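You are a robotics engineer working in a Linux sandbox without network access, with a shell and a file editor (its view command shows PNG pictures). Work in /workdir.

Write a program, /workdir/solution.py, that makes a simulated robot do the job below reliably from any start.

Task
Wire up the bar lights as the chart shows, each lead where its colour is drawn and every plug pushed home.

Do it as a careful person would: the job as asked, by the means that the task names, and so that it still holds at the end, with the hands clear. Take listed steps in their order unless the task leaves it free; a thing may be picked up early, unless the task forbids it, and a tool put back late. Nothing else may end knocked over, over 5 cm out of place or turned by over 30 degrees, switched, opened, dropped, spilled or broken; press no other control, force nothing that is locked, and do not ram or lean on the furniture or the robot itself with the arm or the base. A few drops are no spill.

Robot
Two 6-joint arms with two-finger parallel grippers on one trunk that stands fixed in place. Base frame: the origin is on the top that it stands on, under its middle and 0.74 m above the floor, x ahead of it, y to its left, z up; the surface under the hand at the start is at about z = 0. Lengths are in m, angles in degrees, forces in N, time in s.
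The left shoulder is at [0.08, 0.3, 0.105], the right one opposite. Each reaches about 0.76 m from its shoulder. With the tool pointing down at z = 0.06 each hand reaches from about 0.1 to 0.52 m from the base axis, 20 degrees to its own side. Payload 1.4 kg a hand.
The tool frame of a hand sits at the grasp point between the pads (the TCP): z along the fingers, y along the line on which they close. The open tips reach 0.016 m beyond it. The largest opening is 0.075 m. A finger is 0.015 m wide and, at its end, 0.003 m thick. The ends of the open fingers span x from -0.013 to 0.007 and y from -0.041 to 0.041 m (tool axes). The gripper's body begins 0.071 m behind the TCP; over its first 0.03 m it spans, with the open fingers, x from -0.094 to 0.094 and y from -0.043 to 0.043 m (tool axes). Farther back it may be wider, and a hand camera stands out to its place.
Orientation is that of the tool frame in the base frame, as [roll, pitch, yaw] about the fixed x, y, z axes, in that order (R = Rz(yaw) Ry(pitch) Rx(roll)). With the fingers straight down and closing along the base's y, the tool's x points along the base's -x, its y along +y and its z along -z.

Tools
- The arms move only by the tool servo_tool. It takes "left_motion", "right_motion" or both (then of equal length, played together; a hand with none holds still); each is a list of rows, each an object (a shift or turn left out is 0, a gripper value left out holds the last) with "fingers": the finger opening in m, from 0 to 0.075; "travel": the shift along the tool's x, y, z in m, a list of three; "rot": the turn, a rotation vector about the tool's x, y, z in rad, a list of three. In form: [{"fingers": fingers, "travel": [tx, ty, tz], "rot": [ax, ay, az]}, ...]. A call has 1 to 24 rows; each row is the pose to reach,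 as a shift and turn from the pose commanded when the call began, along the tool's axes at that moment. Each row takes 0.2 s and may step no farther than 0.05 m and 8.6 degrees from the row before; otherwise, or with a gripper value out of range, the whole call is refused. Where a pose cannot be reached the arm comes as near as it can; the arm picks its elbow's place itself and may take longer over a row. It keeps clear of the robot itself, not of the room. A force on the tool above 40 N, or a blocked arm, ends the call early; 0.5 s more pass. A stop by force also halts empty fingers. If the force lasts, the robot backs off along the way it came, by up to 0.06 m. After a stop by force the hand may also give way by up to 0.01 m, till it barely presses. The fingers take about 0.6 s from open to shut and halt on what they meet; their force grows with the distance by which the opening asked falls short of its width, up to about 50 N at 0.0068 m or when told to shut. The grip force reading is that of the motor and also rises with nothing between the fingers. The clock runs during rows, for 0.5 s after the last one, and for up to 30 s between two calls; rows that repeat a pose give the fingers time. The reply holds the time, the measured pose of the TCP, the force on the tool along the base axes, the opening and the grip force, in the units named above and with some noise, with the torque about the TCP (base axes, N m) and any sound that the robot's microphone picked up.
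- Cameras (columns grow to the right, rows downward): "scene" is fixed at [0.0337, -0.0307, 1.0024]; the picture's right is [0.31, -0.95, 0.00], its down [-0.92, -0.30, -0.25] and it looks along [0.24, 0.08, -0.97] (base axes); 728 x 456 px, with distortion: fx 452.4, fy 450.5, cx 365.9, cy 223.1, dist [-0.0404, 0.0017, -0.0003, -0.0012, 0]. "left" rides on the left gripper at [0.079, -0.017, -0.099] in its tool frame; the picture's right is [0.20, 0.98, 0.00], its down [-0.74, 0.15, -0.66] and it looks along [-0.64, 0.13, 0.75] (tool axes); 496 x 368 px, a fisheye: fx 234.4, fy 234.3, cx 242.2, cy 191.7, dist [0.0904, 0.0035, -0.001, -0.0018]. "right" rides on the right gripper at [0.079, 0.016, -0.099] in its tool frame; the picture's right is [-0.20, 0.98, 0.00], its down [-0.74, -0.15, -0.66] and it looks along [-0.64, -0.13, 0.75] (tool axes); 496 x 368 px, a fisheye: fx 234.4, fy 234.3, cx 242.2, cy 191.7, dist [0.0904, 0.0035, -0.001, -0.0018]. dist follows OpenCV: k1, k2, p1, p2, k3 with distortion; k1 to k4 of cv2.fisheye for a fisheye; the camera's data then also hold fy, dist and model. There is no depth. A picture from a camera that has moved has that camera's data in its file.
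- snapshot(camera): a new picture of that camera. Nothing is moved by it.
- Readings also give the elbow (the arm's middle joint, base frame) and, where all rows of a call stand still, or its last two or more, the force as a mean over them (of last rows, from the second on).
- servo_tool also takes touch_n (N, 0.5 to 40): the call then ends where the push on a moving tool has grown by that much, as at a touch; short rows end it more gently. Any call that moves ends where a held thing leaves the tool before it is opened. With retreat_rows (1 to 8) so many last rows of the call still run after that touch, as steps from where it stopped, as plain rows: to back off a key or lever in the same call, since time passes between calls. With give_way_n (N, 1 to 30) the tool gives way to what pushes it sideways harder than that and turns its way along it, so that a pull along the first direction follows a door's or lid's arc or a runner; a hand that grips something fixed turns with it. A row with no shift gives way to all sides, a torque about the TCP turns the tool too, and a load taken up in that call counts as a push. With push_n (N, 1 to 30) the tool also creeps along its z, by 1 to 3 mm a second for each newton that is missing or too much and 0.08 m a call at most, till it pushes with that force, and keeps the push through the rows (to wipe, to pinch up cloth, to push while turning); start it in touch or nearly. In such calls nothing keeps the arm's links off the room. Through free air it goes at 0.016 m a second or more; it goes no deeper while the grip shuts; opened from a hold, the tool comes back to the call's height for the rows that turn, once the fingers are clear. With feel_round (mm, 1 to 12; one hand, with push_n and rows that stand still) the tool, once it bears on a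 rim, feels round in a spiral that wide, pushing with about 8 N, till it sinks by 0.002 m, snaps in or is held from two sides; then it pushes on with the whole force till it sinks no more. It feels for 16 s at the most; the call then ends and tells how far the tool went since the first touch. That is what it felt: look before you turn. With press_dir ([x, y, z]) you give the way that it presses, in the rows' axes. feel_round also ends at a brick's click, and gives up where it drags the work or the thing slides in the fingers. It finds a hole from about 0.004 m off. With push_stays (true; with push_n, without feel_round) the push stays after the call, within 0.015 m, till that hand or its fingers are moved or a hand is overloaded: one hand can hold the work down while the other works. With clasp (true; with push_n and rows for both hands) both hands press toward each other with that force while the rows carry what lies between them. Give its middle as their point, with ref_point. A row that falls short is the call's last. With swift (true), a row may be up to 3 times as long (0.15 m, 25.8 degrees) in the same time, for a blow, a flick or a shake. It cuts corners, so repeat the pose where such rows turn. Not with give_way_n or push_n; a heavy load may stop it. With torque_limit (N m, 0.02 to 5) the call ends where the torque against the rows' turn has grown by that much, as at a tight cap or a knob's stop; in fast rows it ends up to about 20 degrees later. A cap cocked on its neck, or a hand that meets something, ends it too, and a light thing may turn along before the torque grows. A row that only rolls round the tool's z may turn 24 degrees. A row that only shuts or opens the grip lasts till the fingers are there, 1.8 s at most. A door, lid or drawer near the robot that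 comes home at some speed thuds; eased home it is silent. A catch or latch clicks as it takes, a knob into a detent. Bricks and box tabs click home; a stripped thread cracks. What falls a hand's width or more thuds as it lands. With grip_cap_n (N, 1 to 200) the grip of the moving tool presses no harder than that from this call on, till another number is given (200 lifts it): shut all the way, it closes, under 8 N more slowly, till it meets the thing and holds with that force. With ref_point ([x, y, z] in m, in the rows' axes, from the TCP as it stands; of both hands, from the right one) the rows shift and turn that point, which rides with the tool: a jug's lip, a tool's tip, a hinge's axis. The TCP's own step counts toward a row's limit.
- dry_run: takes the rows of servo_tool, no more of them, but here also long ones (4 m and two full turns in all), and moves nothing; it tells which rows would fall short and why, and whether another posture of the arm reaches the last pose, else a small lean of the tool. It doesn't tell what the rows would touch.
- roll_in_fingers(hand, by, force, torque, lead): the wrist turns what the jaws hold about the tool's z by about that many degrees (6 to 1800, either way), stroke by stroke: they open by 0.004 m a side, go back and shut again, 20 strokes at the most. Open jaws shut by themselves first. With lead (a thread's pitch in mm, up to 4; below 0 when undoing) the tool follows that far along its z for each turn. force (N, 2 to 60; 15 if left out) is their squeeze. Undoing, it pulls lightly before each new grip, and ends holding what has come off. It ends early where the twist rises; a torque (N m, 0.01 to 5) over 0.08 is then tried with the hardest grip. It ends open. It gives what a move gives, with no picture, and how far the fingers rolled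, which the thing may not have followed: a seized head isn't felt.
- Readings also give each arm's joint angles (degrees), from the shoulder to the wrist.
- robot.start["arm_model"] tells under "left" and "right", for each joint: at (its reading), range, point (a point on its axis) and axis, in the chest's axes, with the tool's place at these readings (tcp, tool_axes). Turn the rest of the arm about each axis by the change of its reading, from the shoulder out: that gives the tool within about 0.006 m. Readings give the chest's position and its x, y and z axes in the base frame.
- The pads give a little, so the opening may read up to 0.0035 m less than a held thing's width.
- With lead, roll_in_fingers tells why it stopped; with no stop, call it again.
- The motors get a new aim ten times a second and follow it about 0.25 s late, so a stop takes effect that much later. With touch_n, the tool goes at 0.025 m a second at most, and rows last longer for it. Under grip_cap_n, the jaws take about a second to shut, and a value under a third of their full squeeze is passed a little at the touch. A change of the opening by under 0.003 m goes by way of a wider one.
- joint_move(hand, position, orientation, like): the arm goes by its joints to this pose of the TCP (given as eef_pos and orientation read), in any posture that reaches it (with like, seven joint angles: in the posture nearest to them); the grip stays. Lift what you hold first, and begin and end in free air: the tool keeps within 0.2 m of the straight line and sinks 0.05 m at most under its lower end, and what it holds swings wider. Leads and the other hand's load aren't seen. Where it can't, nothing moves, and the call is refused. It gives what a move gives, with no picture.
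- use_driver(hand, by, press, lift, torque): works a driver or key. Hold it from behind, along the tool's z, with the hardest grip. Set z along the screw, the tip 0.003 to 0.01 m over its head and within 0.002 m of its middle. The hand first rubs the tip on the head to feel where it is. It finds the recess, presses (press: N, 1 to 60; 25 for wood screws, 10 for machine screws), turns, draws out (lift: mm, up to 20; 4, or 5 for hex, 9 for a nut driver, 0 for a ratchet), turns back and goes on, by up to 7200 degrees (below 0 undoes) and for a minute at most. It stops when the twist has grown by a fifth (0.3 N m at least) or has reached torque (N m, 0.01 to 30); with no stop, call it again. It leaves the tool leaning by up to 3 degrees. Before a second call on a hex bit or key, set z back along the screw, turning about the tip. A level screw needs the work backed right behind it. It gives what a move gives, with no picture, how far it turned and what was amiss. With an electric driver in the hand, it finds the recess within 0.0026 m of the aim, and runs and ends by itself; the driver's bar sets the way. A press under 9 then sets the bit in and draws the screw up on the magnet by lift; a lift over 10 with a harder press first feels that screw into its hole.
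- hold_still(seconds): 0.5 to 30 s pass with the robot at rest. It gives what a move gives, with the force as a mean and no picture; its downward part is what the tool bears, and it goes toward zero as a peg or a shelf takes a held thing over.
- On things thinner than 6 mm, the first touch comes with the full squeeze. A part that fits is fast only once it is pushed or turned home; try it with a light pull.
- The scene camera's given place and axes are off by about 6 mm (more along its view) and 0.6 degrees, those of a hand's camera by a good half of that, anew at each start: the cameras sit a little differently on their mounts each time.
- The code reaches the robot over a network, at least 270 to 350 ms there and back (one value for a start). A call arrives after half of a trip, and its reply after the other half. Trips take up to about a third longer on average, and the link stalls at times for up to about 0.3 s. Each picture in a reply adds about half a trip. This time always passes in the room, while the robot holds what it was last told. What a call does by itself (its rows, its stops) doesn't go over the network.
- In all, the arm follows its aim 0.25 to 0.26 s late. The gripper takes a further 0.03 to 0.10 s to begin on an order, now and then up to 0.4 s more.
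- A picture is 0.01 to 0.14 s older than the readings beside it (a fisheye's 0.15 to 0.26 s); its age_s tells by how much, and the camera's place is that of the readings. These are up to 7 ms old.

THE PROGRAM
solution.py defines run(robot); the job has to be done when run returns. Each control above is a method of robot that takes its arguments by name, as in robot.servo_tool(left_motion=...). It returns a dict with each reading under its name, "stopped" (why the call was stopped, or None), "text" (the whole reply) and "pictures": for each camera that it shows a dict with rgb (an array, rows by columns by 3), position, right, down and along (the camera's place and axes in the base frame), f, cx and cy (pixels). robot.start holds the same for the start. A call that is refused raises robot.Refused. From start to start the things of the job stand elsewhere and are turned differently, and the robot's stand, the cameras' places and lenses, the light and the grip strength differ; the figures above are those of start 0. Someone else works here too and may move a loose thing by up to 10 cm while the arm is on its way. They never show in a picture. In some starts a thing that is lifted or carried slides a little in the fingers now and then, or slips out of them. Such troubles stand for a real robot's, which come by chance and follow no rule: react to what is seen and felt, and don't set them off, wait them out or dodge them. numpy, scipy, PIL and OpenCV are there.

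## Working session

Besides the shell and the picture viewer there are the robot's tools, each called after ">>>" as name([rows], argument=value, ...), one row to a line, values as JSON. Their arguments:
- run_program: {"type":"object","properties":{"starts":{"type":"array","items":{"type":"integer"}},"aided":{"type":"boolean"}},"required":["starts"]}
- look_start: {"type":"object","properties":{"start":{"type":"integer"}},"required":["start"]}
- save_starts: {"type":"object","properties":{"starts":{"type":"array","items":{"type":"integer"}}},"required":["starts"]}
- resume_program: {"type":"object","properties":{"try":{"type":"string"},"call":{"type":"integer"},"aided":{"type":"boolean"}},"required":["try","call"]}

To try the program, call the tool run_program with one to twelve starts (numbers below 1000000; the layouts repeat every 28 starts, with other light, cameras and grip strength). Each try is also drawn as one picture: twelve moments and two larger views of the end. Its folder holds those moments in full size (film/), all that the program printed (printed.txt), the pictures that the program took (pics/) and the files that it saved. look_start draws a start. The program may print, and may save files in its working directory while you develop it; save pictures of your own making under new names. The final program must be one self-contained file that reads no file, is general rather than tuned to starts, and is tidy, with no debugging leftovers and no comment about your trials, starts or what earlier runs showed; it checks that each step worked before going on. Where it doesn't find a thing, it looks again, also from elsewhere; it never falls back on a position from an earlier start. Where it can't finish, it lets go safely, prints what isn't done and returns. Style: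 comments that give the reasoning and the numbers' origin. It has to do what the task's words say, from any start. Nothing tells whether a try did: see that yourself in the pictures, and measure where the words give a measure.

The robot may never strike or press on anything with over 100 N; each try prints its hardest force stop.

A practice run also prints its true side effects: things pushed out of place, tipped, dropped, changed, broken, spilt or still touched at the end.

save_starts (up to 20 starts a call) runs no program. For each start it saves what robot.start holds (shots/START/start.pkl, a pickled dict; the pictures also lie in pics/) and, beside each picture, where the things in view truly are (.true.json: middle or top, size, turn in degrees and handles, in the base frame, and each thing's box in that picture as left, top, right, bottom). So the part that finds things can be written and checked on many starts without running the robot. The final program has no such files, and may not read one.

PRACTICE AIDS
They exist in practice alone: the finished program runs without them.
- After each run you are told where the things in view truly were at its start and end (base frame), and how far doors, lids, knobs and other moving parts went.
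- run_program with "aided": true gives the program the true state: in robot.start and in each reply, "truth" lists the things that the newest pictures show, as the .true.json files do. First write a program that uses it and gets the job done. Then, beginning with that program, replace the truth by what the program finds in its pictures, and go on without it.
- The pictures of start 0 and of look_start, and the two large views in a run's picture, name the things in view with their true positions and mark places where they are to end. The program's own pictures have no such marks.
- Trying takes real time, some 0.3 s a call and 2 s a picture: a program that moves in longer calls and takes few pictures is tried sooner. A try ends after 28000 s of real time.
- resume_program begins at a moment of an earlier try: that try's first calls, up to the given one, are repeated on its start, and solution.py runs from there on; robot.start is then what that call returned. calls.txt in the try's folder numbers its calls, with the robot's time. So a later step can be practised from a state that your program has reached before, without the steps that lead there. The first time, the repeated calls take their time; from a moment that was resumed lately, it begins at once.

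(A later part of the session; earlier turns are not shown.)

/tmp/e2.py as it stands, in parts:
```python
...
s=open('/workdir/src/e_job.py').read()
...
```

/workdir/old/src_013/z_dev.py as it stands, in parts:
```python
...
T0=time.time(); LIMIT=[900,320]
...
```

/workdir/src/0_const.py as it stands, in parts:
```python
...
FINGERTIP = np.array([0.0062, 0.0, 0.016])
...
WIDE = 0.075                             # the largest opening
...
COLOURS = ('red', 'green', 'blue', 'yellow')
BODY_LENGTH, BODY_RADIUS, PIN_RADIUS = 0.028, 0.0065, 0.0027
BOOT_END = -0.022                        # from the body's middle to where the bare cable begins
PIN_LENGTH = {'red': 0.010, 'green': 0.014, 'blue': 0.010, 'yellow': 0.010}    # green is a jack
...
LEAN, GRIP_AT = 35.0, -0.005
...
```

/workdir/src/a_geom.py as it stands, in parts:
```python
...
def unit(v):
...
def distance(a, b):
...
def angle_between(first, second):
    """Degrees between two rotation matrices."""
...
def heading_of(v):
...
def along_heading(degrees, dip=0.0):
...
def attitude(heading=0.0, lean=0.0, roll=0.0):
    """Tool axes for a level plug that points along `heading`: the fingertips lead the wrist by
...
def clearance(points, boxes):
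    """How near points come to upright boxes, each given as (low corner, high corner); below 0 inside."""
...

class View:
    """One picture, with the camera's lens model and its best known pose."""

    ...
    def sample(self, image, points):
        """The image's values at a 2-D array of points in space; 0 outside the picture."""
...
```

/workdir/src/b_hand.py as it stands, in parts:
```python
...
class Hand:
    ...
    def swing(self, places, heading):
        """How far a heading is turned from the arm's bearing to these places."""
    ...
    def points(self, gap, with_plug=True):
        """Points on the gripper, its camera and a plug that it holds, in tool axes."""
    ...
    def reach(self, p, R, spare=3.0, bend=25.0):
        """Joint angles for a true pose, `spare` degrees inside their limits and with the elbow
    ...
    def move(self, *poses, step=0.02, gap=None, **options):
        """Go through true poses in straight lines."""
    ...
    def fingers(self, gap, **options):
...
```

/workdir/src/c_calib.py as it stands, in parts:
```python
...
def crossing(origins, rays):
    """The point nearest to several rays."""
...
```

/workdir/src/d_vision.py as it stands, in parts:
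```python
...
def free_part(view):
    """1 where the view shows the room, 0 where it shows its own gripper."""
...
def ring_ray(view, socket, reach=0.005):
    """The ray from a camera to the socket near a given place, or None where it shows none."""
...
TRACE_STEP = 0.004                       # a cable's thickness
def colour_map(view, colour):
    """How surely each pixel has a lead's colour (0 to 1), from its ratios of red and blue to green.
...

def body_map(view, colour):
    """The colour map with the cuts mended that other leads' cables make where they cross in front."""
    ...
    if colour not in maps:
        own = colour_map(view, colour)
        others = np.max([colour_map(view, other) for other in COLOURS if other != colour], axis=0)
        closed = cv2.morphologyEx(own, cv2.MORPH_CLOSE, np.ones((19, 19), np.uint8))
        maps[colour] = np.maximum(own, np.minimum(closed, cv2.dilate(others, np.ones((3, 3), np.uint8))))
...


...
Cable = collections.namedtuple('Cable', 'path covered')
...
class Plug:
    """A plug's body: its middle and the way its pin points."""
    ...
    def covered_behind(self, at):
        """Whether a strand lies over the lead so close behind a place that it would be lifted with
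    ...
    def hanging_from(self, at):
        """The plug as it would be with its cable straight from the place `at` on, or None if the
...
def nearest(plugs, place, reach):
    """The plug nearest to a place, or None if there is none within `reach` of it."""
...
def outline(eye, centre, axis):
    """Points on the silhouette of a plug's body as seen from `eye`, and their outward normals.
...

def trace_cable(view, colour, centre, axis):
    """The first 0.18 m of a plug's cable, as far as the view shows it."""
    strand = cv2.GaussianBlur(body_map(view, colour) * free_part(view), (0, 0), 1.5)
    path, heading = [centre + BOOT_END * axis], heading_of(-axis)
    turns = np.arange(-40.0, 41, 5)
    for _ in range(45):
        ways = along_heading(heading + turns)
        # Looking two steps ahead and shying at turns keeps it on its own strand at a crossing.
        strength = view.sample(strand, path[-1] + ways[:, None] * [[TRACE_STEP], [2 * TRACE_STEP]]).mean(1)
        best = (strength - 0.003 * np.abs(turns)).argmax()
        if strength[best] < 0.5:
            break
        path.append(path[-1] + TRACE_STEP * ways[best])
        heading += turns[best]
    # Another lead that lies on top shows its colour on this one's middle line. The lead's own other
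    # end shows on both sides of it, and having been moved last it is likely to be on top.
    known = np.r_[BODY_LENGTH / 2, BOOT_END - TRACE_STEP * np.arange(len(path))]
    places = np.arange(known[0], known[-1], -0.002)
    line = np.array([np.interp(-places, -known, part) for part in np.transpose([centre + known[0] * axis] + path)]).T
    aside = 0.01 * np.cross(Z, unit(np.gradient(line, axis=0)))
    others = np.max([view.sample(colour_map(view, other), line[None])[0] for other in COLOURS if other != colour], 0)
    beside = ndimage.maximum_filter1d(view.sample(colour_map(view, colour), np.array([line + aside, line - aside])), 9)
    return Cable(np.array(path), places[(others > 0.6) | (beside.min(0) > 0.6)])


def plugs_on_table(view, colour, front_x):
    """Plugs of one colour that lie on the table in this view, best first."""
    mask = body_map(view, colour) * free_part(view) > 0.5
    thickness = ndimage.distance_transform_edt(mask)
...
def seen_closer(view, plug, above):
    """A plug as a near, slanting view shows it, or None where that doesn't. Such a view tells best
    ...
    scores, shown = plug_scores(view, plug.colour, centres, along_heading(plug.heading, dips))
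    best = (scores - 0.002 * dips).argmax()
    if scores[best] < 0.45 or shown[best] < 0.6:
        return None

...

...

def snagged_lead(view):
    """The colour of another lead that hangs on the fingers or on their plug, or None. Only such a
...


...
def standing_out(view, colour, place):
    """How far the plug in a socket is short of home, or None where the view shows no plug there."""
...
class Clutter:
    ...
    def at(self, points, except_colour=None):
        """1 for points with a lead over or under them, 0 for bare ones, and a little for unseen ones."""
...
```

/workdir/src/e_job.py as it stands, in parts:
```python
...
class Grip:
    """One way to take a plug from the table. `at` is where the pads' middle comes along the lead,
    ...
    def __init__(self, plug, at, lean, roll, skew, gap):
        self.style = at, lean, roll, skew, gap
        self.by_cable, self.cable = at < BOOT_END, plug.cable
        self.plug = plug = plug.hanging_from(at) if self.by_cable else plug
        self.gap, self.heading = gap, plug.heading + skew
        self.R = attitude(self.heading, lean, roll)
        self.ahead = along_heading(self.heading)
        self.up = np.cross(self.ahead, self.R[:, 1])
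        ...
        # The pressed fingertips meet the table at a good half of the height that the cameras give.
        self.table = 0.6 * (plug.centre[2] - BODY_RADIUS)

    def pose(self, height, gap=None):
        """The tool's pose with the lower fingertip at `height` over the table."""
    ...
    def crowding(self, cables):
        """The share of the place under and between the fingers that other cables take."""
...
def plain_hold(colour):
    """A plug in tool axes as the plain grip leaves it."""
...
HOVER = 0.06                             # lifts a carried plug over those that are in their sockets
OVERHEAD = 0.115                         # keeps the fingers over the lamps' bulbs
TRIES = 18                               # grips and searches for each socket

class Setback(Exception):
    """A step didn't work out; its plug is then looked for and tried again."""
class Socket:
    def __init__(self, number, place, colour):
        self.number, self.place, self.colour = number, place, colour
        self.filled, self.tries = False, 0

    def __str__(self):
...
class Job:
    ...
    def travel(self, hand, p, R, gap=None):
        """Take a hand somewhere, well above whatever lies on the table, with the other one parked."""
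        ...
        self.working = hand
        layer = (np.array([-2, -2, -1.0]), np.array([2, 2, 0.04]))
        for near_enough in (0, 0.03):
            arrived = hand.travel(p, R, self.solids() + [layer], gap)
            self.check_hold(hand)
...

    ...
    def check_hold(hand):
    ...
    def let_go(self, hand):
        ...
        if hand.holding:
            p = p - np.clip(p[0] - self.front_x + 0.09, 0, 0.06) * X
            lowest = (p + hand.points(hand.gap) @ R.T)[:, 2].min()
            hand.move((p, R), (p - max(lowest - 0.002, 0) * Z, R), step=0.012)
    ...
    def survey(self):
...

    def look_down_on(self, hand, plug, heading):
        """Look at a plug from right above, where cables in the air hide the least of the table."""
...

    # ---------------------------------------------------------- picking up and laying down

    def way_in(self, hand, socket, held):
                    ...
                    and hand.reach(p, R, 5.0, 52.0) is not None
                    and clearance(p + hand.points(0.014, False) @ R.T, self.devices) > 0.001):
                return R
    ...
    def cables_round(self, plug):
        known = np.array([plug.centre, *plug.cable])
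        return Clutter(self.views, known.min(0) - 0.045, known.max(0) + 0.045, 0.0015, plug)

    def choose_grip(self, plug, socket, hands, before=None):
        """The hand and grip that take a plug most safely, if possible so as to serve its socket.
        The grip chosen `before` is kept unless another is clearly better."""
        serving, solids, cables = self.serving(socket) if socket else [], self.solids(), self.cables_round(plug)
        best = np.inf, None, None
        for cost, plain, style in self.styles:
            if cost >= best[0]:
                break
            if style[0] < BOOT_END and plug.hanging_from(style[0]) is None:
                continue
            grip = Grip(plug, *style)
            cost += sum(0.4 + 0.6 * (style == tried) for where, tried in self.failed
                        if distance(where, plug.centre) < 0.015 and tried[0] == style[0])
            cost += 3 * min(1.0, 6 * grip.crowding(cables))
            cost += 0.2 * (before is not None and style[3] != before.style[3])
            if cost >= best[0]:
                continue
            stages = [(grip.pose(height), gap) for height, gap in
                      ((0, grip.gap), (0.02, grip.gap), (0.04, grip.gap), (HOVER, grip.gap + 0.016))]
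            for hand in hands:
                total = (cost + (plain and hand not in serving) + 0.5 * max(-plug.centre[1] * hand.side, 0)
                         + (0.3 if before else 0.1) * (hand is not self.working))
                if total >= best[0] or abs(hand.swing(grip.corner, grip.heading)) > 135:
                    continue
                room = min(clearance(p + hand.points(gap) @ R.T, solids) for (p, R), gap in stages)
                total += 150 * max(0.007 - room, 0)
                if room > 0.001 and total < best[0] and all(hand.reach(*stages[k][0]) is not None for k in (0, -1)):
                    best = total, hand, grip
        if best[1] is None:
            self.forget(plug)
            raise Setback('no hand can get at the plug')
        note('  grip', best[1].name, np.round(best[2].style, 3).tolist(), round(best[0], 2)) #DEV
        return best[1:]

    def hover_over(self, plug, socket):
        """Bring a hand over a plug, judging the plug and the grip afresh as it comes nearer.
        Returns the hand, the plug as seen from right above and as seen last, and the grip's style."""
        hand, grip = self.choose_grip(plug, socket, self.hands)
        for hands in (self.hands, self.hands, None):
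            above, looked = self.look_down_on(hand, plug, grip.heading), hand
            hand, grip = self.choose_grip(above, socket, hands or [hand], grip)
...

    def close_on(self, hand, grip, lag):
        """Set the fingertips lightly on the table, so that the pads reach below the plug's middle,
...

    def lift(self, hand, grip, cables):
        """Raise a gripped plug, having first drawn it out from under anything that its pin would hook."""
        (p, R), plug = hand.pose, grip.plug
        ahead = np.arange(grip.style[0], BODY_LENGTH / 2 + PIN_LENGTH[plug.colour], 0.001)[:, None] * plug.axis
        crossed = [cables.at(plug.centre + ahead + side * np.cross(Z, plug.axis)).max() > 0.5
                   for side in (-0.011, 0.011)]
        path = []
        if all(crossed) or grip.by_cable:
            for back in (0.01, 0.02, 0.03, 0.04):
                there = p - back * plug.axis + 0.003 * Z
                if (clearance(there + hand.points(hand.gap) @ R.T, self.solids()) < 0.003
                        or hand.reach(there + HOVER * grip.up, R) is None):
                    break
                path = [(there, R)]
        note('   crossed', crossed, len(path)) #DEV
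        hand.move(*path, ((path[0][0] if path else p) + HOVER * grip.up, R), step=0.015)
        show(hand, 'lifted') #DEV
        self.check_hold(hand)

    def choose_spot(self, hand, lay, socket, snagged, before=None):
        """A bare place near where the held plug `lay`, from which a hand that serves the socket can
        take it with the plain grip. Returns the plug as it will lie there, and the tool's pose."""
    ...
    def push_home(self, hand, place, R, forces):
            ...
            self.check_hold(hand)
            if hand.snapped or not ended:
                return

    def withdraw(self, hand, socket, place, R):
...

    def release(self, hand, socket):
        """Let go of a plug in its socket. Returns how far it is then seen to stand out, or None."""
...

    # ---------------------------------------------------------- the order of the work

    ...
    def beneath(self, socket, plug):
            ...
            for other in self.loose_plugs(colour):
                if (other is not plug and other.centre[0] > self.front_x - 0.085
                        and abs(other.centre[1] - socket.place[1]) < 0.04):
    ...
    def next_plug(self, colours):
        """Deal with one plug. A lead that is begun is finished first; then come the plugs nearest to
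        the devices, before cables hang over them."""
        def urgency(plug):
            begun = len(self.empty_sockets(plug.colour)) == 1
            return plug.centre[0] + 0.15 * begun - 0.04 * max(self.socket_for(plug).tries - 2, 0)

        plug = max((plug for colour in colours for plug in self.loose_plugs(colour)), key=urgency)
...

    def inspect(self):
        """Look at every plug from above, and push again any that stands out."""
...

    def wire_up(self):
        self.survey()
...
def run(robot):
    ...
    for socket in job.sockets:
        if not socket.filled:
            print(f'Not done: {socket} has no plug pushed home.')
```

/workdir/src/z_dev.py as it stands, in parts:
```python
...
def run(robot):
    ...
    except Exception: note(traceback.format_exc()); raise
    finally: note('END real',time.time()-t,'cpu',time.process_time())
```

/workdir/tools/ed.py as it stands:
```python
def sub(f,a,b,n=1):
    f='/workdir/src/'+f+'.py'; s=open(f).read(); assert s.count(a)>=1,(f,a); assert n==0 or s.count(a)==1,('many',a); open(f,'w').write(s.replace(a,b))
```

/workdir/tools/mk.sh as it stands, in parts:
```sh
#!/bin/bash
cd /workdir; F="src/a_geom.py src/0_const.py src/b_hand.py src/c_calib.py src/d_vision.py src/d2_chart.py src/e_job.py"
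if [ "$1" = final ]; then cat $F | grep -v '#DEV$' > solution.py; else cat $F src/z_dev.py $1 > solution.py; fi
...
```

```bash
cd /workdir; cat > /tmp/e4.py <<'EOF'
from ed import sub
def between(f,a,b,new):
    f='/workdir/src/'+f+'.py'; s=open(f).read(); i=s.index(a); j=s.index(b,i); open(f,'w').write(s[:i]+new+s[j:])
sub('d_vision','''def body_map(view, colour):''','''def others_map(view, colour):
    return np.max([colour_map(view, other) for other in COLOURS if other != colour], axis=0)


def body_map(view, colour):''')
sub('d_vision','''        own = colour_map(view, colour)
        others = np.max([colour_map(view, other) for other in COLOURS if other != colour], axis=0)
''','''        own, others = colour_map(view, colour), others_map(view, colour)
''')
between('d_vision','def trace_cable(','def plugs_on_table','''def trace_cable(view, colour, centre, axis):
    """The first 0.18 m of a plug's cable, as far as the view shows it."""
    own, others = colour_map(view, colour), others_map(view, colour)
    strands = cv2.GaussianBlur(np.maximum(own, 0.65 * others) * free_part(view), (0, 0), 1.2)
    path, heading, seen = [centre + BOOT_END * axis], heading_of(-axis), 1
    turns = np.arange(-40.0, 41, 5)
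    while len(path) < min(46, seen + 10):                        # it may run hidden for ten steps
        ways = along_heading(heading + turns)
        # Looking two steps ahead and shying at turns keeps it on its own strand at a crossing.
        strength = view.sample(strands, path[-1] + ways[:, None] * [[TRACE_STEP], [2 * TRACE_STEP]]).mean(1)
        best = (strength - 0.003 * np.abs(turns)).argmax()
        if strength[best] < 0.45:
            break
        path.append(path[-1] + TRACE_STEP * ways[best])
        heading += turns[best]
        if view.sample(own, path[-1][None, None])[0, 0] > 0.5:
            seen = len(path)
    # Another lead that lies on top shows its colour on this one's middle line. The lead's own other
    # end shows on both sides of it, and having been moved last it is likely to be on top.
    known = np.r_[BODY_LENGTH / 2, BOOT_END - TRACE_STEP * np.arange(len(path))]
    places = np.arange(known[0], known[-1], -0.002)
    line = np.array([np.interp(-places, -known, part) for part in np.transpose([centre + known[0] * axis] + path)]).T
    aside = 0.01 * np.cross(Z, unit(np.gradient(line, axis=0)))
    beside = ndimage.maximum_filter1d(view.sample(own, np.array([line + aside, line - aside])), 9).min(0)
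    return Cable(np.array(path[:seen]), places[np.maximum(view.sample(others, line[None])[0], beside) > 0.6])


''')
sub('d_vision','''    best = (scores - 0.002 * dips).argmax()
''','''    # A plug also looks short when another lead hides part of it.
    flat = np.argmax(scores - dips)
    rim, outward = outline(view.p, centres[flat], ahead)
    hidden = view.sample(others_map(view, plug.colour), (rim - 0.001 * outward)[None]).mean() > 0.06
    best = flat if hidden else np.argmax(scores - 0.001 * (dips + np.abs(dips - plug.dip)))
''')
# ---- job
sub('e_job','''        self.by_cable, self.cable = at < BOOT_END, plug.cable
''','''        self.by_cable, self.cable = at < BOOT_END, plug.cable.path
''')
sub('e_job','''        self.R = attitude(self.heading, lean, roll)
''','''        self.R = attitude(self.heading, lean - plug.dip * (abs(skew) < 90), roll)
''')
sub('e_job',"self.table = 0.6 * (plug.centre[2] - BODY_RADIUS)","self.table = 0.6 * plug.floor")
sub('e_job',"np.array([plug.centre, *plug.cable])","np.array([plug.centre, *plug.cable.path])")
between('e_job','    def look_down_on(','    # ---------------------------------------------------------- picking up','''    def look_down_on(self, hand, plug, place, headings):
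        """Look for a plug from right above a place, where cables in the air hide the least of the table."""
        bearing = heading_of(place - hand.chain.points[0])
        for lean, way in itertools.product((3, 12, 22, 35), (*headings, bearing, bearing + 70, bearing - 70)):
            # This puts the place about 20 degrees inside the picture's steepest edge.
            p = place * [1, 1, 0] + (0.018 - 0.002 * lean) * along_heading(way) + OVERHEAD * Z
            p[0], R = min(p[0], self.front_x - 0.01), attitude(way, lean)
            if hand.reach(p, R) is not None and clearance(p + hand.points(WIDE) @ R.T, self.solids()) > 0.003:
                self.travel(hand, p, R, WIDE)
                break
        seen = self.look_again(hand, plug, 0.15)
        if seen is None or distance(seen.centre, plug.centre) > 0.025:
            self.forget(plug)
        if seen is None:
            raise Setback("the plug isn't where it was")
        return seen

    def look_along(self, hand, plug):
        """Look at a plug from above with the picture's width along its cable, so that much of that shows."""
        path = plug.cable.path
        back = unit(path[min(len(path) - 1, 20)] - plug.centre)
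        place = plug.centre + 0.06 * back
        return self.look_down_on(hand, plug, place, sorted(
            heading_of(back) + np.array([90, -90]), key=lambda heading: abs(hand.swing(place, heading))))

''')
between('e_job','    def choose_grip(','    def close_on(','''    def choose_grip(self, plug, socket, hands, before=None):
        """The cost, hand and grip that take a plug most safely, if possible so as to serve its socket;
        no grip if none fits. The grip chosen `before` is kept unless another is clearly better."""
        serving, solids, cables = self.serving(socket) if socket else [], self.solids(), self.cables_round(plug)
        # Pulling a plug out from under a strand is worth a detour, unless that has been done already.
        hooking = 2.5 / (1 + 0.5 * sum(laid.colour == plug.colour and distance(laid.centre, plug.centre) < 0.1
                                       for laid in self.laid))
        best = np.inf, min(hands, key=lambda hand: distance(hand.chain.points[0], plug.centre)), None
        for cost, plain, style in self.styles:
            if cost >= best[0]:
                break
            if style[0] < BOOT_END and plug.hanging_from(style[0]) is None:
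                continue
            grip = Grip(plug, *style)
            cost += sum(0.4 + 0.6 * (style == tried) for where, tried in self.failed
                        if distance(where, plug.centre) < 0.015 and tried[0] == style[0])
            cost += 18 * grip.crowding(cables) + hooking * plug.covered_behind(style[0])
            cost += 0.2 * (before is not None and style[3] != before.style[3])
            if cost >= best[0]:
                continue
            stages = [(grip.pose(height), gap) for height, gap in
                      ((0, grip.gap), (0.02, grip.gap), (0.04, grip.gap), (HOVER, grip.gap + 0.016))]
            for hand in hands:
                total = (cost + (plain and hand not in serving) + 0.5 * max(-plug.centre[1] * hand.side, 0)
                         + (0.3 if before else 0.1) * (hand is not self.working))
                if total >= best[0] or abs(hand.swing(grip.corner, grip.heading)) > 135:
                    continue
                room = min(clearance(p + hand.points(gap) @ R.T, solids) for (p, R), gap in stages)
                total += 150 * max(0.007 - room, 0)
                if room > 0.001 and total < best[0] and all(hand.reach(*stages[k][0]) is not None for k in (0, -1)):
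                    best = total, hand, grip
        note('  grip', best[1].name, best[2] and np.round(best[2].style, 3).tolist(), round(best[0], 2), 'trace', len(plug.cable.path), 'cov', (plug.cable.covered * 1000).round().astype(int)[::3].tolist(), 'dip', round(plug.dip)) #DEV
        return best

    def size_up(self, plug, socket):
        """Look at a plug from above and choose how to take it. Returns it as seen, the hand and the grip."""
        _, hand, grip = self.choose_grip(plug, socket, self.hands)
        for hands in (self.hands, self.hands, None):
            above, looked = self.look_down_on(hand, plug, plug.centre, [grip.heading] if grip else []), hand
            cost, hand, grip = self.choose_grip(above, socket, hands or [hand], grip)
            if cost > 2.2:                                       # its cable may offer a clearer place
                above = self.look_along(looked, above)
                cost, hand, grip = self.choose_grip(above, socket, hands or [hand], grip)
            moved, plug = distance(above.centre, plug.centre), above
            if hand is looked and moved < 0.04:
                break
        if grip is None:
            self.forget(plug)
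            raise Setback('no hand can get at the plug')
        return plug, hand, grip

    def pick_up(self, plug, socket):
        """Take a loose plug, judging it and the grip afresh as the hand comes nearer.
        Returns the hand that holds it, and the plug as it lay."""
        above, hand, grip = self.size_up(plug, socket)
        plug = above
        for last in (False, True):
            p, R = grip.pose(HOVER)
            self.travel(hand, p, R, grip.gap + 0.016)
            plug = seen_closer(self.look(hand), plug, above) or plug     # a cable in the air may hide it
            if last:
                break
            grip = self.choose_grip(plug, socket, [hand], grip)[2] or grip
            if distance(grip.pose(HOVER)[0], p) < 0.02 and angle_between(grip.R, R) < 14:
                break
        grip, cables = Grip(plug, *grip.style), self.cables_round(plug)
        self.failed.append((plug.centre, grip.style))            # struck out again once the grip has worked
        hand.move(grip.pose(0.045), grip.pose(0.016), gap=grip.gap)
        show(hand, 'low') #DEV
        lag = grip.pose(0.016)[0] - hand.pose[0]
        if not grip.by_cable:
            low = hand.look()
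            keep(low, 'low') #DEV
            grip = Grip(seen_closer(low, plug, above) or plug, *grip.style)
            if is_gone(low, grip.plug):
                raise Setback('the plug has moved')
        self.forget(plug)
        self.moves += 1
        self.close_on(hand, grip, lag)

        # The plug lies on the table, and so does the lower fingertip unless a cable is under it.
        p, R = hand.pose
        table = np.clip((p + R @ FINGERTIP)[2] - 0.0095 * abs(R[2, 1]), grip.table - 0.003, grip.table + 0.002)
        centre = grip.plug.centre + (table - grip.plug.floor) * Z
        hand.held = Plug(plug.colour, R.T @ (centre - p) * [1, 0, 1], unit(R.T @ grip.plug.axis * [1, 0, 1]))
        hand.held_gap = hand.gap
        note('   hold', (hand.held.centre - plain_hold('red').centre) @ attitude(0, LEAN).T * 1000, np.degrees(np.arctan2(hand.held.axis[2], -hand.held.axis[0])), 'table', table * 1000, 'gap', hand.gap * 1000) #DEV
        self.lift(hand, grip, cables)
        self.failed.pop()
        return hand, grip.plug

''')
sub('d_vision','''def snagged_lead(view):''','''def is_gone(view, plug):
    """Whether a view shows the plug's place without its colour."""
    body = plug.centre + np.outer(np.linspace(-0.012, 0.012, 7), plug.axis) + 0.005 * np.arange(3)[:, None, None] * Z
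    return view.sample(body_map(view, plug.colour), body).mean() < 0.1 and view.sample(free_part(view), body).mean() > 0.7


def snagged_lead(view):''')
between('e_job','    def lift(','    def choose_spot(','''    def lift(self, hand, grip, cables):
        """Raise a gripped plug, having first drawn it out from under anything that its pin would hook."""
        (p, R), plug, at = hand.pose, grip.plug, grip.style[0]
        ahead = np.arange(at, BODY_LENGTH / 2 + PIN_LENGTH[plug.colour], 0.001)[:, None] * plug.axis
        crossed = [cables.at(plug.centre + ahead + side * np.cross(Z, plug.axis)).max() > 0.5
                   for side in (-0.011, 0.011)]
        # Held by its cable the plug droops, and has to go higher for a strand on it to slide off.
        drawn, rise, path = p, (HOVER - 0.4 * at * grip.by_cable) * grip.up, []
        if all(crossed) or grip.by_cable:
            for back in np.arange(0.01, 0.041 - 0.4 * at * grip.by_cable, 0.01):
                there = p - back * plug.axis + 0.003 * Z
                if (clearance(there + hand.points(hand.gap, False) @ R.T, self.solids()) < 0.003
                        or hand.reach(there + rise, R) is None):
                    break
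                drawn, path = there, [(there, R)]
        note('   crossed', crossed, distance(drawn, p)) #DEV
        hand.move(*path, (drawn + rise, R), step=0.015)
        show(hand, 'lifted') #DEV
        self.check_hold(hand)

''')
sub('e_job',"p = p - np.clip(p[0] - self.front_x + 0.09, 0, 0.06) * X\n","p = p - np.clip(p[0] - self.front_x + 0.15, 0, 0.12) * X      # clear of the sockets' cables\n")
sub('e_job',"other.centre[0] > self.front_x - 0.085","other.centre[0] > self.front_x - 0.1")
sub('e_job','''                    and clearance(p + hand.points(0.014, False) @ R.T, self.devices) > 0.001):''',
'''                    and clearance(p + hand.points(0.014, False) @ R.T, self.devices + [slab(0.005)]) > 0.001):''')
sub('e_job',"        layer = (np.array([-2, -2, -1.0]), np.array([2, 2, 0.04]))\n","")
sub('e_job',"self.solids() + [layer]","self.solids() + [slab(0.04)]")
sub('a_geom','''class View:''','''def slab(height):
    """All that is lower than `height`, as a box."""
    return np.full(3, -2.0), np.array([2, 2, height])


class View:''')
sub('e_job','''            if hand.snapped or not ended:
                return
''','''            on_face = self.shortfall(hand, place)[0] > PIN_LENGTH[hand.held.colour] - 0.004
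            if hand.snapped or on_face or not ended:
                return
''')
between('e_job','    def release(','    # ---------------------------------------------------------- the order','''    def release(self, hand, socket, sure):
        """Let go of a plug in its socket. It counts as home if it felt so and isn't seen to stand out."""
        hand.held, socket.filled = None, True
        self.moves += 1
        self.missed.clear()
        hand.fingers(0.026)
        p, R = hand.pose
        up = np.cross(X, R[:, 1])
        hand.move((p + 0.02 * up - 0.003 * X, R), (p + 0.045 * up + 0.015 * Z - 0.003 * X, R))
        hand.fingers(0.05)
        short = standing_out(self.look(hand), socket.colour, socket.place)
        socket.home = sure and (short is None or short < LOOSE)
        note('** IN', socket, socket.home) #DEV

    def push_again(self, socket, short):
        """Take a fresh, straight hold of a plug that may not be home in its socket, and push it."""
        held = plain_hold(socket.colour)
        hand = self.serving(socket)[0]
        R = self.way_in(hand, socket, held)
        p, up = socket.place - short * X - R @ held.front, np.cross(X, R[:, 1])
        socket.tries += 3
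        note('== push again', socket, short) #DEV
        self.travel(hand, p + 0.05 * up, R, 0.028)
        hand.move((p + 0.012 * up, R))
        hand.move((2 * p + 0.012 * up - hand.pose[0], R), step=0.007)
        hand.fingers(0.0)
        show(hand, 'shut') #DEV
        if hand.gap < 0.009:
            raise Setback("the fingers didn't close on the plug in its socket")
        hand.held, hand.held_gap, hand.snapped = held, hand.gap, False
        self.push_home(hand, socket.place, R, (17, 22))
        if not hand.snapped and self.withdraw(hand, socket, socket.place, R):
            socket.filled = False
            raise Setback("the plug didn't stay in its socket")
        self.release(hand, socket, True)

    def plug_in(self, hand, socket):
        """Put the held plug into a socket and let go of it. Returns False if it is still in the hand."""
        for _ in range(2):
            place = self.line_up(hand, socket)
            if place is None:
                break
            R, hand.snapped = self.way_in(hand, socket, hand.held), False
            self.insert(hand, place, R)
            # A plug that holds a pull without having snapped may only be jammed askew.
            if hand.snapped or not self.withdraw(hand, socket, place, R):
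                self.release(hand, socket, hand.snapped)
                return True
            if hand.held.view is None:                           # not made out in the fingers, it may sit askew
                break
        return False

''')
sub('e_job',"        self.filled, self.tries = False, 0\n","        self.filled = False              # whether a plug is in it\n        self.home = False                # whether that plug is known to be all the way in\n        self.tries = 0\n")
sub('e_job',"TRIES = 18 ","LOOSE = 0.004                            # the hand cameras judge a plug's depth to about 2 mm\nTRIES = 18 ")
sub('e_job','''            return plug.centre[0] + 0.15 * begun - 0.04 * max(self.socket_for(plug).tries - 2, 0)
''','''            return (plug.centre[0] + (0.2 if begun else -0.12 * plug.covered_behind(GRIP_AT))
                    - 0.05 * max(self.socket_for(plug).tries - 2, 0))
''')
sub('e_job','''        the devices, before cables hang over them."""''','''        the devices, before cables hang over them, and those that lie on top."""''')
between('e_job','    def inspect(','    def wire_up(','''    def inspect(self, sockets):
        """Look at these sockets from above, and push again any plug that isn't known to be home."""
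        view = None
        for socket in sockets:
            for aside in (-0.025, 0.03, -0.05):
                y = socket.place[1] + aside
                if view is None or abs(view.p[1] - socket.place[1]) > 0.05 or aside != -0.025:
                    hand = self.hands[int(y < 0)]
                    self.travel(hand, np.array([self.front_x - 0.02, y, OVERHEAD]),
                                attitude(0, 20, -10 * hand.side * (abs(y) < 0.1)), WIDE)
                    view = self.look(hand)
                short = standing_out(view, socket.colour, socket.place)
                socket.filled = short is not None or ring_ray(view, socket.place) is None
                note('   inspect', socket, short, socket.filled) #DEV
                if not socket.filled or short is not None and short < LOOSE:
                    break
            socket.home &= socket.filled and (short is None or short < LOOSE)
            if socket.filled and not socket.home and socket.tries < TRIES:
                self.push_again(socket, LOOSE if short is None else short)
                view = None

    def step(self):
        """Do the next thing that is due. Returns False when nothing more can be done."""
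        filled = [s for s in self.sockets if s.filled]
        doubtful = [s for s in filled if not s.home and s.tries < TRIES]
        wanted = [s for s in self.sockets if not s.filled and s.tries < TRIES]
        colours = {s.colour for s in wanted if self.loose_plugs(s.colour)}
        unseen = [s for s in wanted if s.colour not in colours and not (colours and s.colour in self.missed)]
        if any(hand.popped for hand in self.hands):
            for hand in self.hands:
                hand.popped = False
            self.inspect(filled)
        elif doubtful:
            self.inspect(doubtful)
        elif unseen:
            self.search(min(unseen, key=lambda s: s.tries))
        elif colours:
            self.next_plug(colours)
        else:
            note('== inspect') #DEV
            self.inspect(filled)
            return any(not s.home and s.tries < TRIES for s in self.sockets)
        return True

''')
sub('e_job',"        if not socket.filled:\n            print(f'Not done","        if not socket.home:\n            print(f'Not done")
sub('z_dev',"'cpu',time.process_time())","'cpu',time.process_time(),'MB',__import__('resource').getrusage(0).ru_maxrss//1024)")
EOF
PYTHONPATH=tools python3 /tmp/e4.py && tools/mk.sh && python3 tools/dip.py 017_start{7,10,22} 016_start{0,11}; python3 tools/trc.py 017_start10:50,91,124 017_start8:53 017_start7:48,54 016_start0:87,93,99
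```

```text
017_start7 38r z7:0(-1)/0(-1) | 44y z7:-0(0)/0(0) | 50y z7:-0(-0)/-0(-0) cov-18..-128 | 56y z10:14(2)/16(2) | 64y z10:10(2)/13(2) cov-66..-72 | 71r z7:0(1)/0(0) | 77r z7:0(1)/0(0) | 88g z7:-0(2)/0(2) | 94g z7:-0(1)/0(2) | 101b z7:0(-0)/0(-0) | 107b z7:0(-0)/0(1)
017_start10 20y z6:-0(-1)/-0(1) | 26y z7:-0(1)/-0(1) cov-64..-76 | 32r z7:0(-0)/0(0) cov-64..-68 | 40r z7:0(0)/0(0) | 46r z7:-0(3)/-0(6) | 52b z7:4(3)/0(2) cov-28..-60 | 61y z7:-0(1)/-0(1) | 67y z6:-0(1)/-0(1) | 75g z7:-0(2)/0(2) | 81g z7:-0(2)/0(3) | 87b z7:0(3)/0(2) cov-46..-80 | 93b z7:-0(-0)/0(-0) cov-66..-72 | 112b z8:0(0)/0(1) | 118b z8:0(0)/7(1) cov-38..-54
017_start22 20y z7:-0(-1)/-0(-1) | 26y z7:-0(3)/-0(4) | 32y z7:-0(-0)/-0(1) | 39r z7:0(2)/0(2) cov-62..-66 | 45r z7:-0(1)/0(1) cov-16..-20 | 51r z7:-0(3)/0(2) | 62g z7:0(3)/0(2) | 68g z7:-0(3)/0(2) | 74b z7:-0(3)/0(3) | 80b z7:-0(3)/0(3)
016_start0 20y z7:-0(1)/-0(-0) | 26y z7:-0(1)/-0(1) | 32r z7:-0(-1)/0(1) cov-28..-30 | 38r z7:0(0)/0(1) cov-150..-154 | 46r z6:0(2)/0(1) cov-80..-84 | 52r z8:0(2)/10(1) | 58r z8:-0(3)/0(3) | 64g z7:-0(3)/0(3) | 77g z7:-0(2)/0(0) | 83b z7:0(4)/0(3) cov-22..-22 | 89b z7:-0(3)/0(1) cov-4..-40 | 95b z7:-0(1)/0(1) cov-16..-20 | 101b z7:0(-1)/0(1) cov-16..-18 | 107b z7:0(2)/0(2) cov-14..-60 | 111b z6:0(1)/0(2) cov-30..-56 | 119b z7:-0(4)/0(3)
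016_start11 38r z7:0(1)/0(1) | 44y z7:0(3)/-0(-3) | 50y z7:-0(4)/0(3) | 56y z12:30(-1)/22(2) | 68y z11:27(1)/20(3) | 76y z12:26(2)/22(5) | 80y z10:19(3)/28(1) | 86r z7:22(3)/14(0) | 113r z6:-0(2)/-0(2) cov-16..-28 | 119r z7:0(3)/0(2) | 125y z7:-0(2)/0(2) cov-14..-48 | 131y z8:0(1)/0(1) cov14..10 | 137y z7:-0(1)/0(2) cov10..8 | 152b z7:-0(0)/-0(2) cov-82..-84 | 158b z6:-0(2)/-0(3) cov-92..-96 | 164g z7:-0(4)/0(4) | 171g z7:-0(5)/0(5) | 177b z7:-0(5)/0(4) cov-28..-34Traceback (most recent call last):
  File "/workdir/tools/trc.py", line 10, in <module>
    for q in v.pixels(p.cable): cv2.circle(im,tuple((q*2+0.5).round().astype(int)),2,(255,255,255),-1)
             ~~~~~~~~^^^^^^^^^
  File "S", line 94, in pixels
ValueError: setting an array element with a sequence. The requested array has an inhomogeneous shape after 1 dimensions. The detected shape was (2,) + inhomogeneous part.
```

View /workdir/v/a.png

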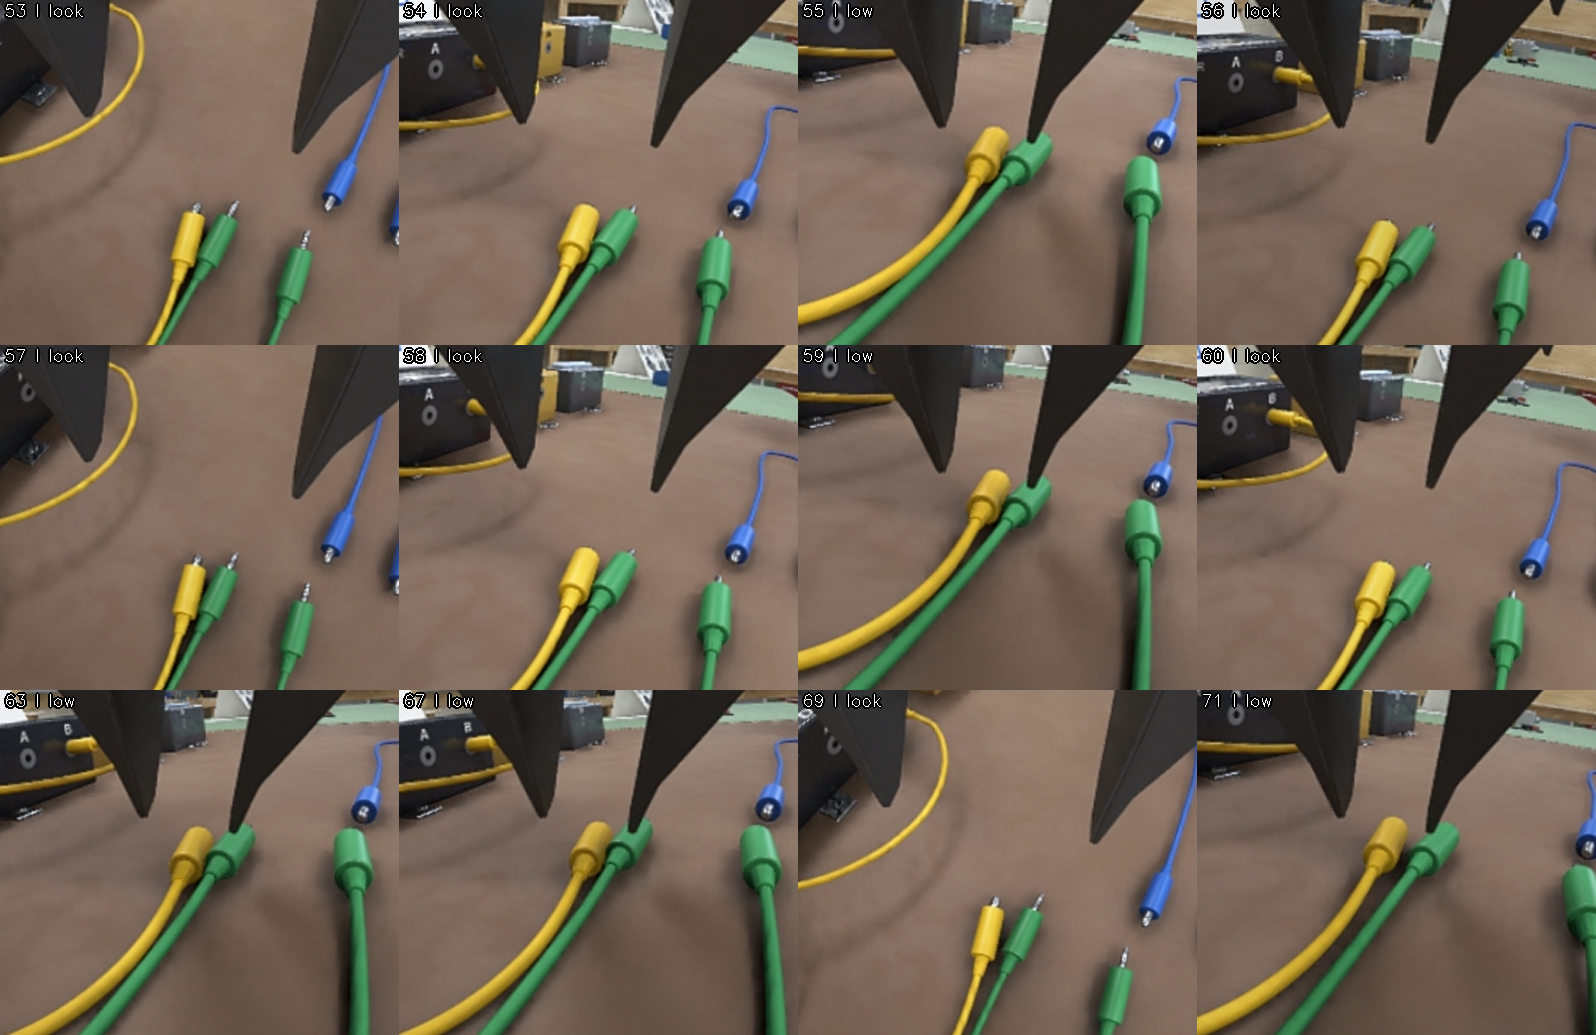

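```bash
cd /workdir; sed -i 's/for q in v.pixels(p.cable): cv2.circle(im,tuple((q\*2+0.5).round().astype(int)),2,(255,255,255),-1)/for k,q in enumerate(v.pixels(p.cable.path)): cv2.circle(im,tuple((q*2+0.5).round().astype(int)),2,(255,0,255) if (abs(p.cable.covered+0.022+0.004*k)<0.003).any() else (255,255,255),-1)/' tools/trc.py; python3 tools/trc.py 017_start10:50,91,124 017_start8:53 017_start7:48,54 016_start0:87,93 016_start11:84
```

```text
(no output)
```

View /workdir/v/a.png

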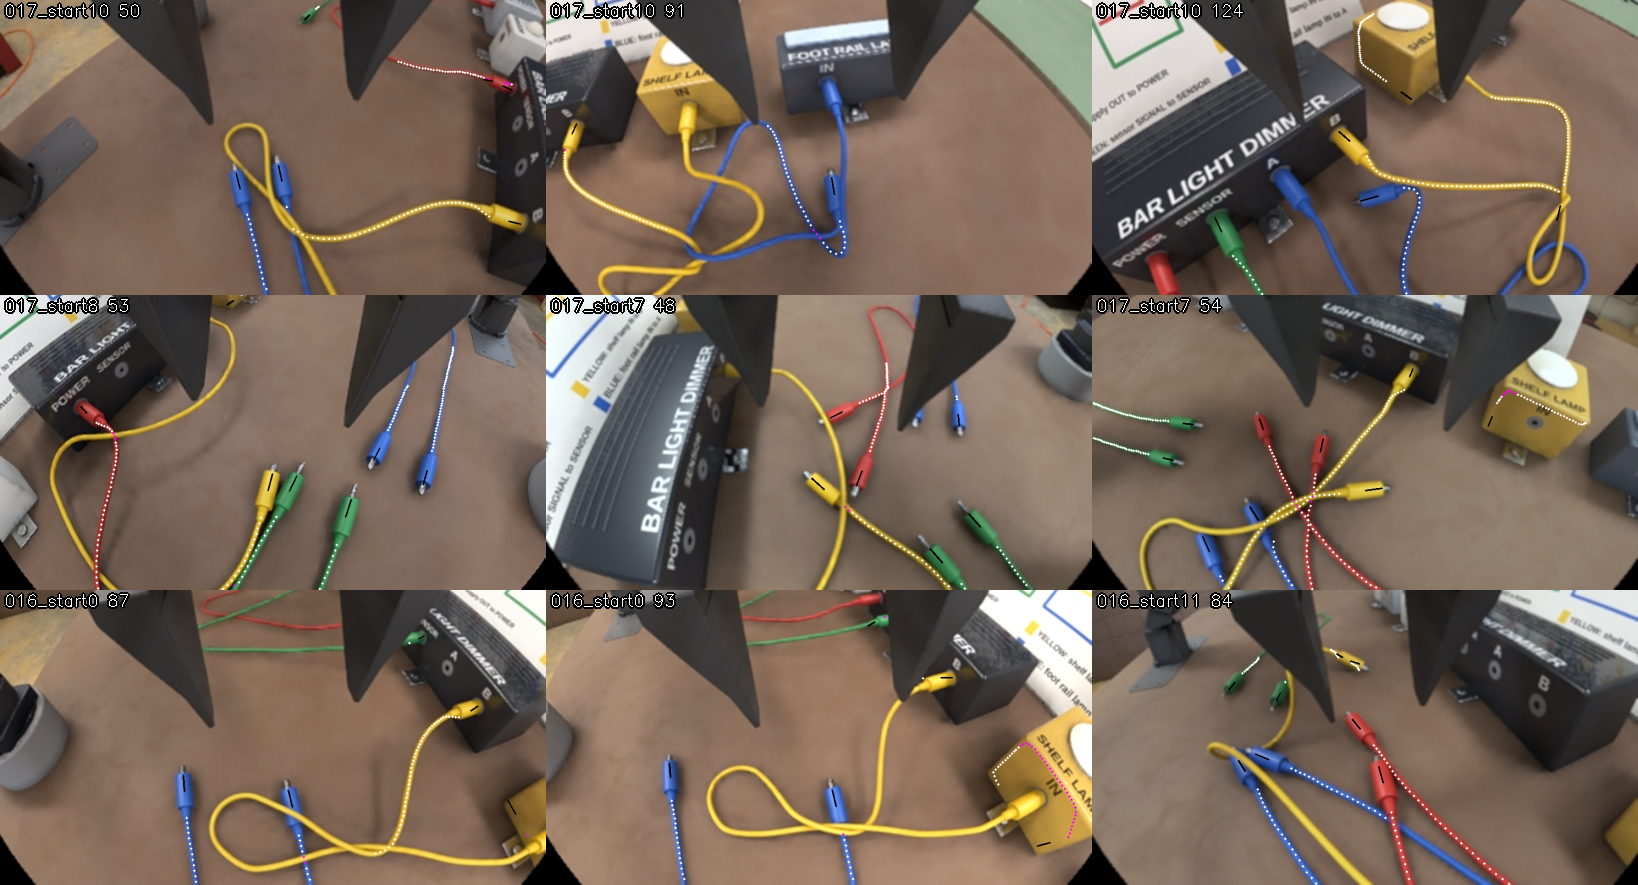

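```bash
cd /workdir; cat > /tmp/e5.py <<'EOF'
from ed import sub
sub('d_vision',"cv2.GaussianBlur(np.maximum(own, 0.65 * others) * free_part(view), (0, 0), 1.2)","cv2.GaussianBlur(own * free_part(view), (0, 0), 1.2)")
sub('d_vision',"    while len(path) < min(46, seen + 10):                        # it may run hidden for ten steps\n","    while len(path) < min(46, seen + 12):\n")
sub('d_vision','''        strength = view.sample(strands, path[-1] + ways[:, None] * [[TRACE_STEP], [2 * TRACE_STEP]]).mean(1)
        best = (strength - 0.003 * np.abs(turns)).argmax()
        if strength[best] < 0.45:
            break
        path.append(path[-1] + TRACE_STEP * ways[best])
        heading += turns[best]
        if view.sample(own, path[-1][None, None])[0, 0] > 0.5:
            seen = len(path)
''','''        probes = path[-1] + ways[:, None] * [[TRACE_STEP], [2 * TRACE_STEP]]
        strength = view.sample(strands, probes).mean(1)
        best = (strength - 0.003 * np.abs(turns)).argmax()
        if strength[best] > 0.4:
            seen = len(path) + 1
        elif view.sample(others, probes).max() > 0.6:            # under another lead it goes straight on
            best = len(turns) // 2
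        else:
            break
        path.append(path[-1] + TRACE_STEP * ways[best])
        heading += turns[best]
''')
EOF
PYTHONPATH=tools python3 /tmp/e5.py && sed -i 's/\bstrands\b/strand/' src/d_vision.py && tools/mk.sh && cat > /tmp/t1.py <<'EOF'
import sys; sys.path.insert(0,'/workdir/tools')
from J import *
S=mod(True); 
for run,idx,col,filled,sock,near in (('017_start10',[50],'blue',[0,2,5,6],7,(0.265,-0.133)),('017_start10',[123,124],'blue',[0,1,2,3,4,5,6],7,(0.4,-0.095)),('017_start8',[53],'yellow',[0,2,5],6,(.278,.077)),('016_start0',[87],'blue',[0,1,2,3,5,6],7,(.3,-.1)),('017_start7',[48],'yellow',[5],6,(.36,.11)),('017_start7',[54],'yellow',[5],6,(.33,-.02))):
    S.note=lambda *a:None
    J=job(S,run)
    for k in filled: J.sockets[k].filled=True
    for d in records(run,max(idx)+1,set(idx)): v=view(S,d,J.hands); J.notice(v)
    S.note=print
    p=S.nearest([p for p in v.plugs if p.colour==col],np.r_[near,0],0.2); print(run,p.centre,p.heading)
    t=time.time(); J.choose_grip(p,J.sockets[sock],J.hands); print(round(time.time()-t,1),'s')
EOF
python3 /tmp/t1.py; python3 tools/dip.py 017_start{2,5,8}
```

```text
017_start10 [ 0.2657 -0.1307  0.0065] 131.17152931199468
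  grip right [-0.07, 20.0, 0.0, 0.0, 0.03] 5.57 trace 17 cov [-30, -36] dip 0
0.8 s
017_start10 [ 0.4022 -0.0957  0.0065] 64.01884986187983
  grip right [-0.07, 35.0, 0.0, 0.0, 0.03] 2.03 trace 23 cov [] dip 0
3.6 s
017_start8 [0.2764 0.0822 0.0065] -77.09562386436185
  grip left [-0.054, 20.0, 0.0, 0.0, 0.03] 4.04 trace 15 cov [] dip 0
0.7 s
016_start0 [ 0.2665 -0.0809  0.0065] 90.51166390481849
  grip right [-0.008, 35.0, 0.0, 18.0, 0.03] 6.19 trace 9 cov [-4, -40] dip 0
0.5 s
017_start7 [0.3629 0.1102 0.0065] -45.6771030185038
  grip left [-0.054, 20.0, 0.0, 0.0, 0.03] 1.92 trace 26 cov [-18, -24] dip 0
0.2 s
017_start7 [ 0.3333 -0.0178  0.0065] -49.4669361436982
  grip right [-0.005, 35.0, 0.0, 0.0, 0.03] 0.1 trace 32 cov [] dip 0
0.1 s
017_start2 20y z7:0(0)/0(2) | 26y z7:-0(1)/-0(2) | 32y z7:-0(3)/-0(2) | 38r z7:0(-1)/4(0) | 44r z7:0(0)/3(1) | 50r z7:-0(2)/0(2) | 56b z7:-0(1)/0(2) cov-74..-74 | 62b z7:-0(2)/0(2) | 68g z7:-0(3)/0(2) | 77g z7:-0(2)/0(2) | 83g z7:-0(2)/-0(3) cov-56..-62 | 89g z7:-0(3)/0(3)
017_start5 20y z7:-0(1)/-0(1) | 26y z7:-0(1)/0(1) cov-66..-68 | 33r z7:-0(1)/0(0) cov-70..-74 | 41r z7:-0(1)/0(3) cov-42..-62 | 47r z7:-0(3)/0(3) cov-26..-30 | 53b z7:-0(4)/0(4) | 62b z7:-0(4)/0(3) | 68g z7:-0(4)/0(4) | 74g z7:-0(3)/0(4) cov-76..-76
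017_start8 21r z7:-0(-2)/-0(-3) | 27r z7:0(1)/0(1) | 33r z7:0(-3)/0(-1) | 46y z8:7(2)/9(1) | 55y z6:-0(2)/0(1) | 59y z6:-0(2)/0(2) | 63y z6:-0(2)/0(1) | 67y z6:-0(2)/0(1) | 71y z6:-0(1)/0(1) | 77g z7:0(2)/0(1) | 85g z7:-0(2)/0(3) | 93b z7:-0(3)/0(3) | 99b z7:-0(3)/-0(4)
```

```bash
cd /workdir; cat > /tmp/e6.py <<'EOF'
from ed import sub
sub('e_job','''                above = self.look_along(looked, above)
''','''                with contextlib.suppress(Setback):
                    above = self.look_along(looked, above)
''')
sub('e_job','''        # The devices stand in one line, which''','''        self.lay_out(places, colours)
        for view in views:
            if view.tool_R[2, 2] < -0.8:
                self.notice(view)

    def lay_out(self, places, colours):
        """Note the sockets, and boxes round the devices that they belong to."""
        # The devices stand in one line, which''')
sub('e_job','''                socket.tries = TRIES
        for view in views:
            if view.tool_R[2, 2] < -0.8:
                self.notice(view)
''','''                socket.tries = TRIES
''')
sub('e_job',"    def wire_up(self):\n        self.survey()\n","    def wire_up(self):\n")
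sub('e_job',"        job.wire_up()\n","        job.survey()\n        job.wire_up()\n")
EOF
PYTHONPATH=tools python3 /tmp/e6.py; cat > tools/res.sh <<'EOF'
#!/bin/bash
# res.sh run call "filled list" "doubtful list" max_calls [working]
cd /workdir; cat src/t_res.py > /tmp/res.py; cat >> /tmp/res.py <<PY

def run(robot):
    import ast
    job=resumed(robot,'$1',$2); LIMIT[1]=$2+$5
    m=re.findall(r'survey [\d.]+ (\[\[.*?\]\])',open('/workdir/runs/$1/log.txt').read())
    job.lay_out(np.array(ast.literal_eval(m[-1]))/1000,('red','green','red','green','blue','yellow','yellow','blue'))
    note('survey 0.9',m[-1]); pickle.dump(job.robot.start,open('start.pkl','wb'))
    for k in [$3]: job.sockets[k-1].filled=job.sockets[k-1].home=True
    for k in [$4]: job.sockets[k-1].filled=True
    job.working=job.hands[${6:-0}]
    try: job.look(job.working); job.wire_up()
    except Exception: note(traceback.format_exc())
    note('END',time.time()-T0,'MB',__import__('resource').getrusage(0).ru_maxrss//1024)
PY
tools/mk.sh /tmp/res.py
EOF
chmod +x tools/res.sh; tools/res.sh 017_start7 211 6 7 14; sed -n 205,214p runs/017_start7/calls.txt | cut -c1-100
```

```text
205 375.4 s servo_tool
206 377.4 s servo_tool
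207 378.8 s servo_tool
208 380.2 s servo_tool
209 382.1 s servo_tool
210 383.4 s servo_tool
211 383.9 s snapshot
212 386.7 s servo_tool
213 387.1 s snapshot
214 389.9 s servo_tool
```

>>> resume_program(try="017_start7", call=211, aided=true)

```text
start 7: the program ran to its end; ended at 412 s after 17 calls; force stops 0; side effects: none; picture: runs/018_start7/film.png
truly, at the start (base frame, m): red lead middle [0.304, -0.135, 0.002]; red plug middle [0.333, 0.016, 0.007], turned -10.0 degrees; red plug middle [0.377, 0.001, 0.007], turned 148.0 degrees; green lead middle [0.189, 0.305, 0.002]; green plug middle [0.239, 0.157, 0.007], turned -165.0 degrees; green plug middle [0.28, 0.178, 0.007], turned 32.0 degrees; yellow lead middle [0.39, 0.293, 0.002]; yellow plug middle [0.355, 0.152, 0.007], turned 146.0 degrees; yellow plug middle [0.398, 0.136, 0.007], turned 108.0 degrees; blue lead middle [0.191, -0.101, 0.002]; blue plug middle [0.218, 0.051, 0.007], turned 153.0 degrees; blue plug middle [0.262, 0.036, 0.007], turned -12.0 degrees; wiring chart middle [0.68, 0.049, 0.133], turned -92.0 degrees
truly, at the end (base frame, m): red lead middle [0.267, -0.057, 0.003]; red plug middle [0.341, 0.035, 0.007], turned -48.0 degrees; red plug middle [0.328, 0.098, 0.007], turned -25.0 degrees; green lead middle [0.188, 0.304, 0.002]; green plug middle [0.239, 0.157, 0.007], turned 144.0 degrees; green plug middle [0.278, 0.178, 0.007], turned -159.0 degrees; yellow lead middle [0.306, -0.079, 0.017]; yellow plug middle [0.436, -0.125, 0.041], turned 77.0 degrees; yellow plug middle [0.435, 0.002, 0.039], turned 98.0 degrees; blue lead middle [0.185, -0.1, 0.002]; blue plug middle [0.216, 0.048, 0.007], turned -20.0 degrees; blue plug middle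 [0.262, 0.036, 0.007], turned -14.0 degrees; rinser star middle [0.28, -0.81, 0.008], turned -78.0 degrees
```

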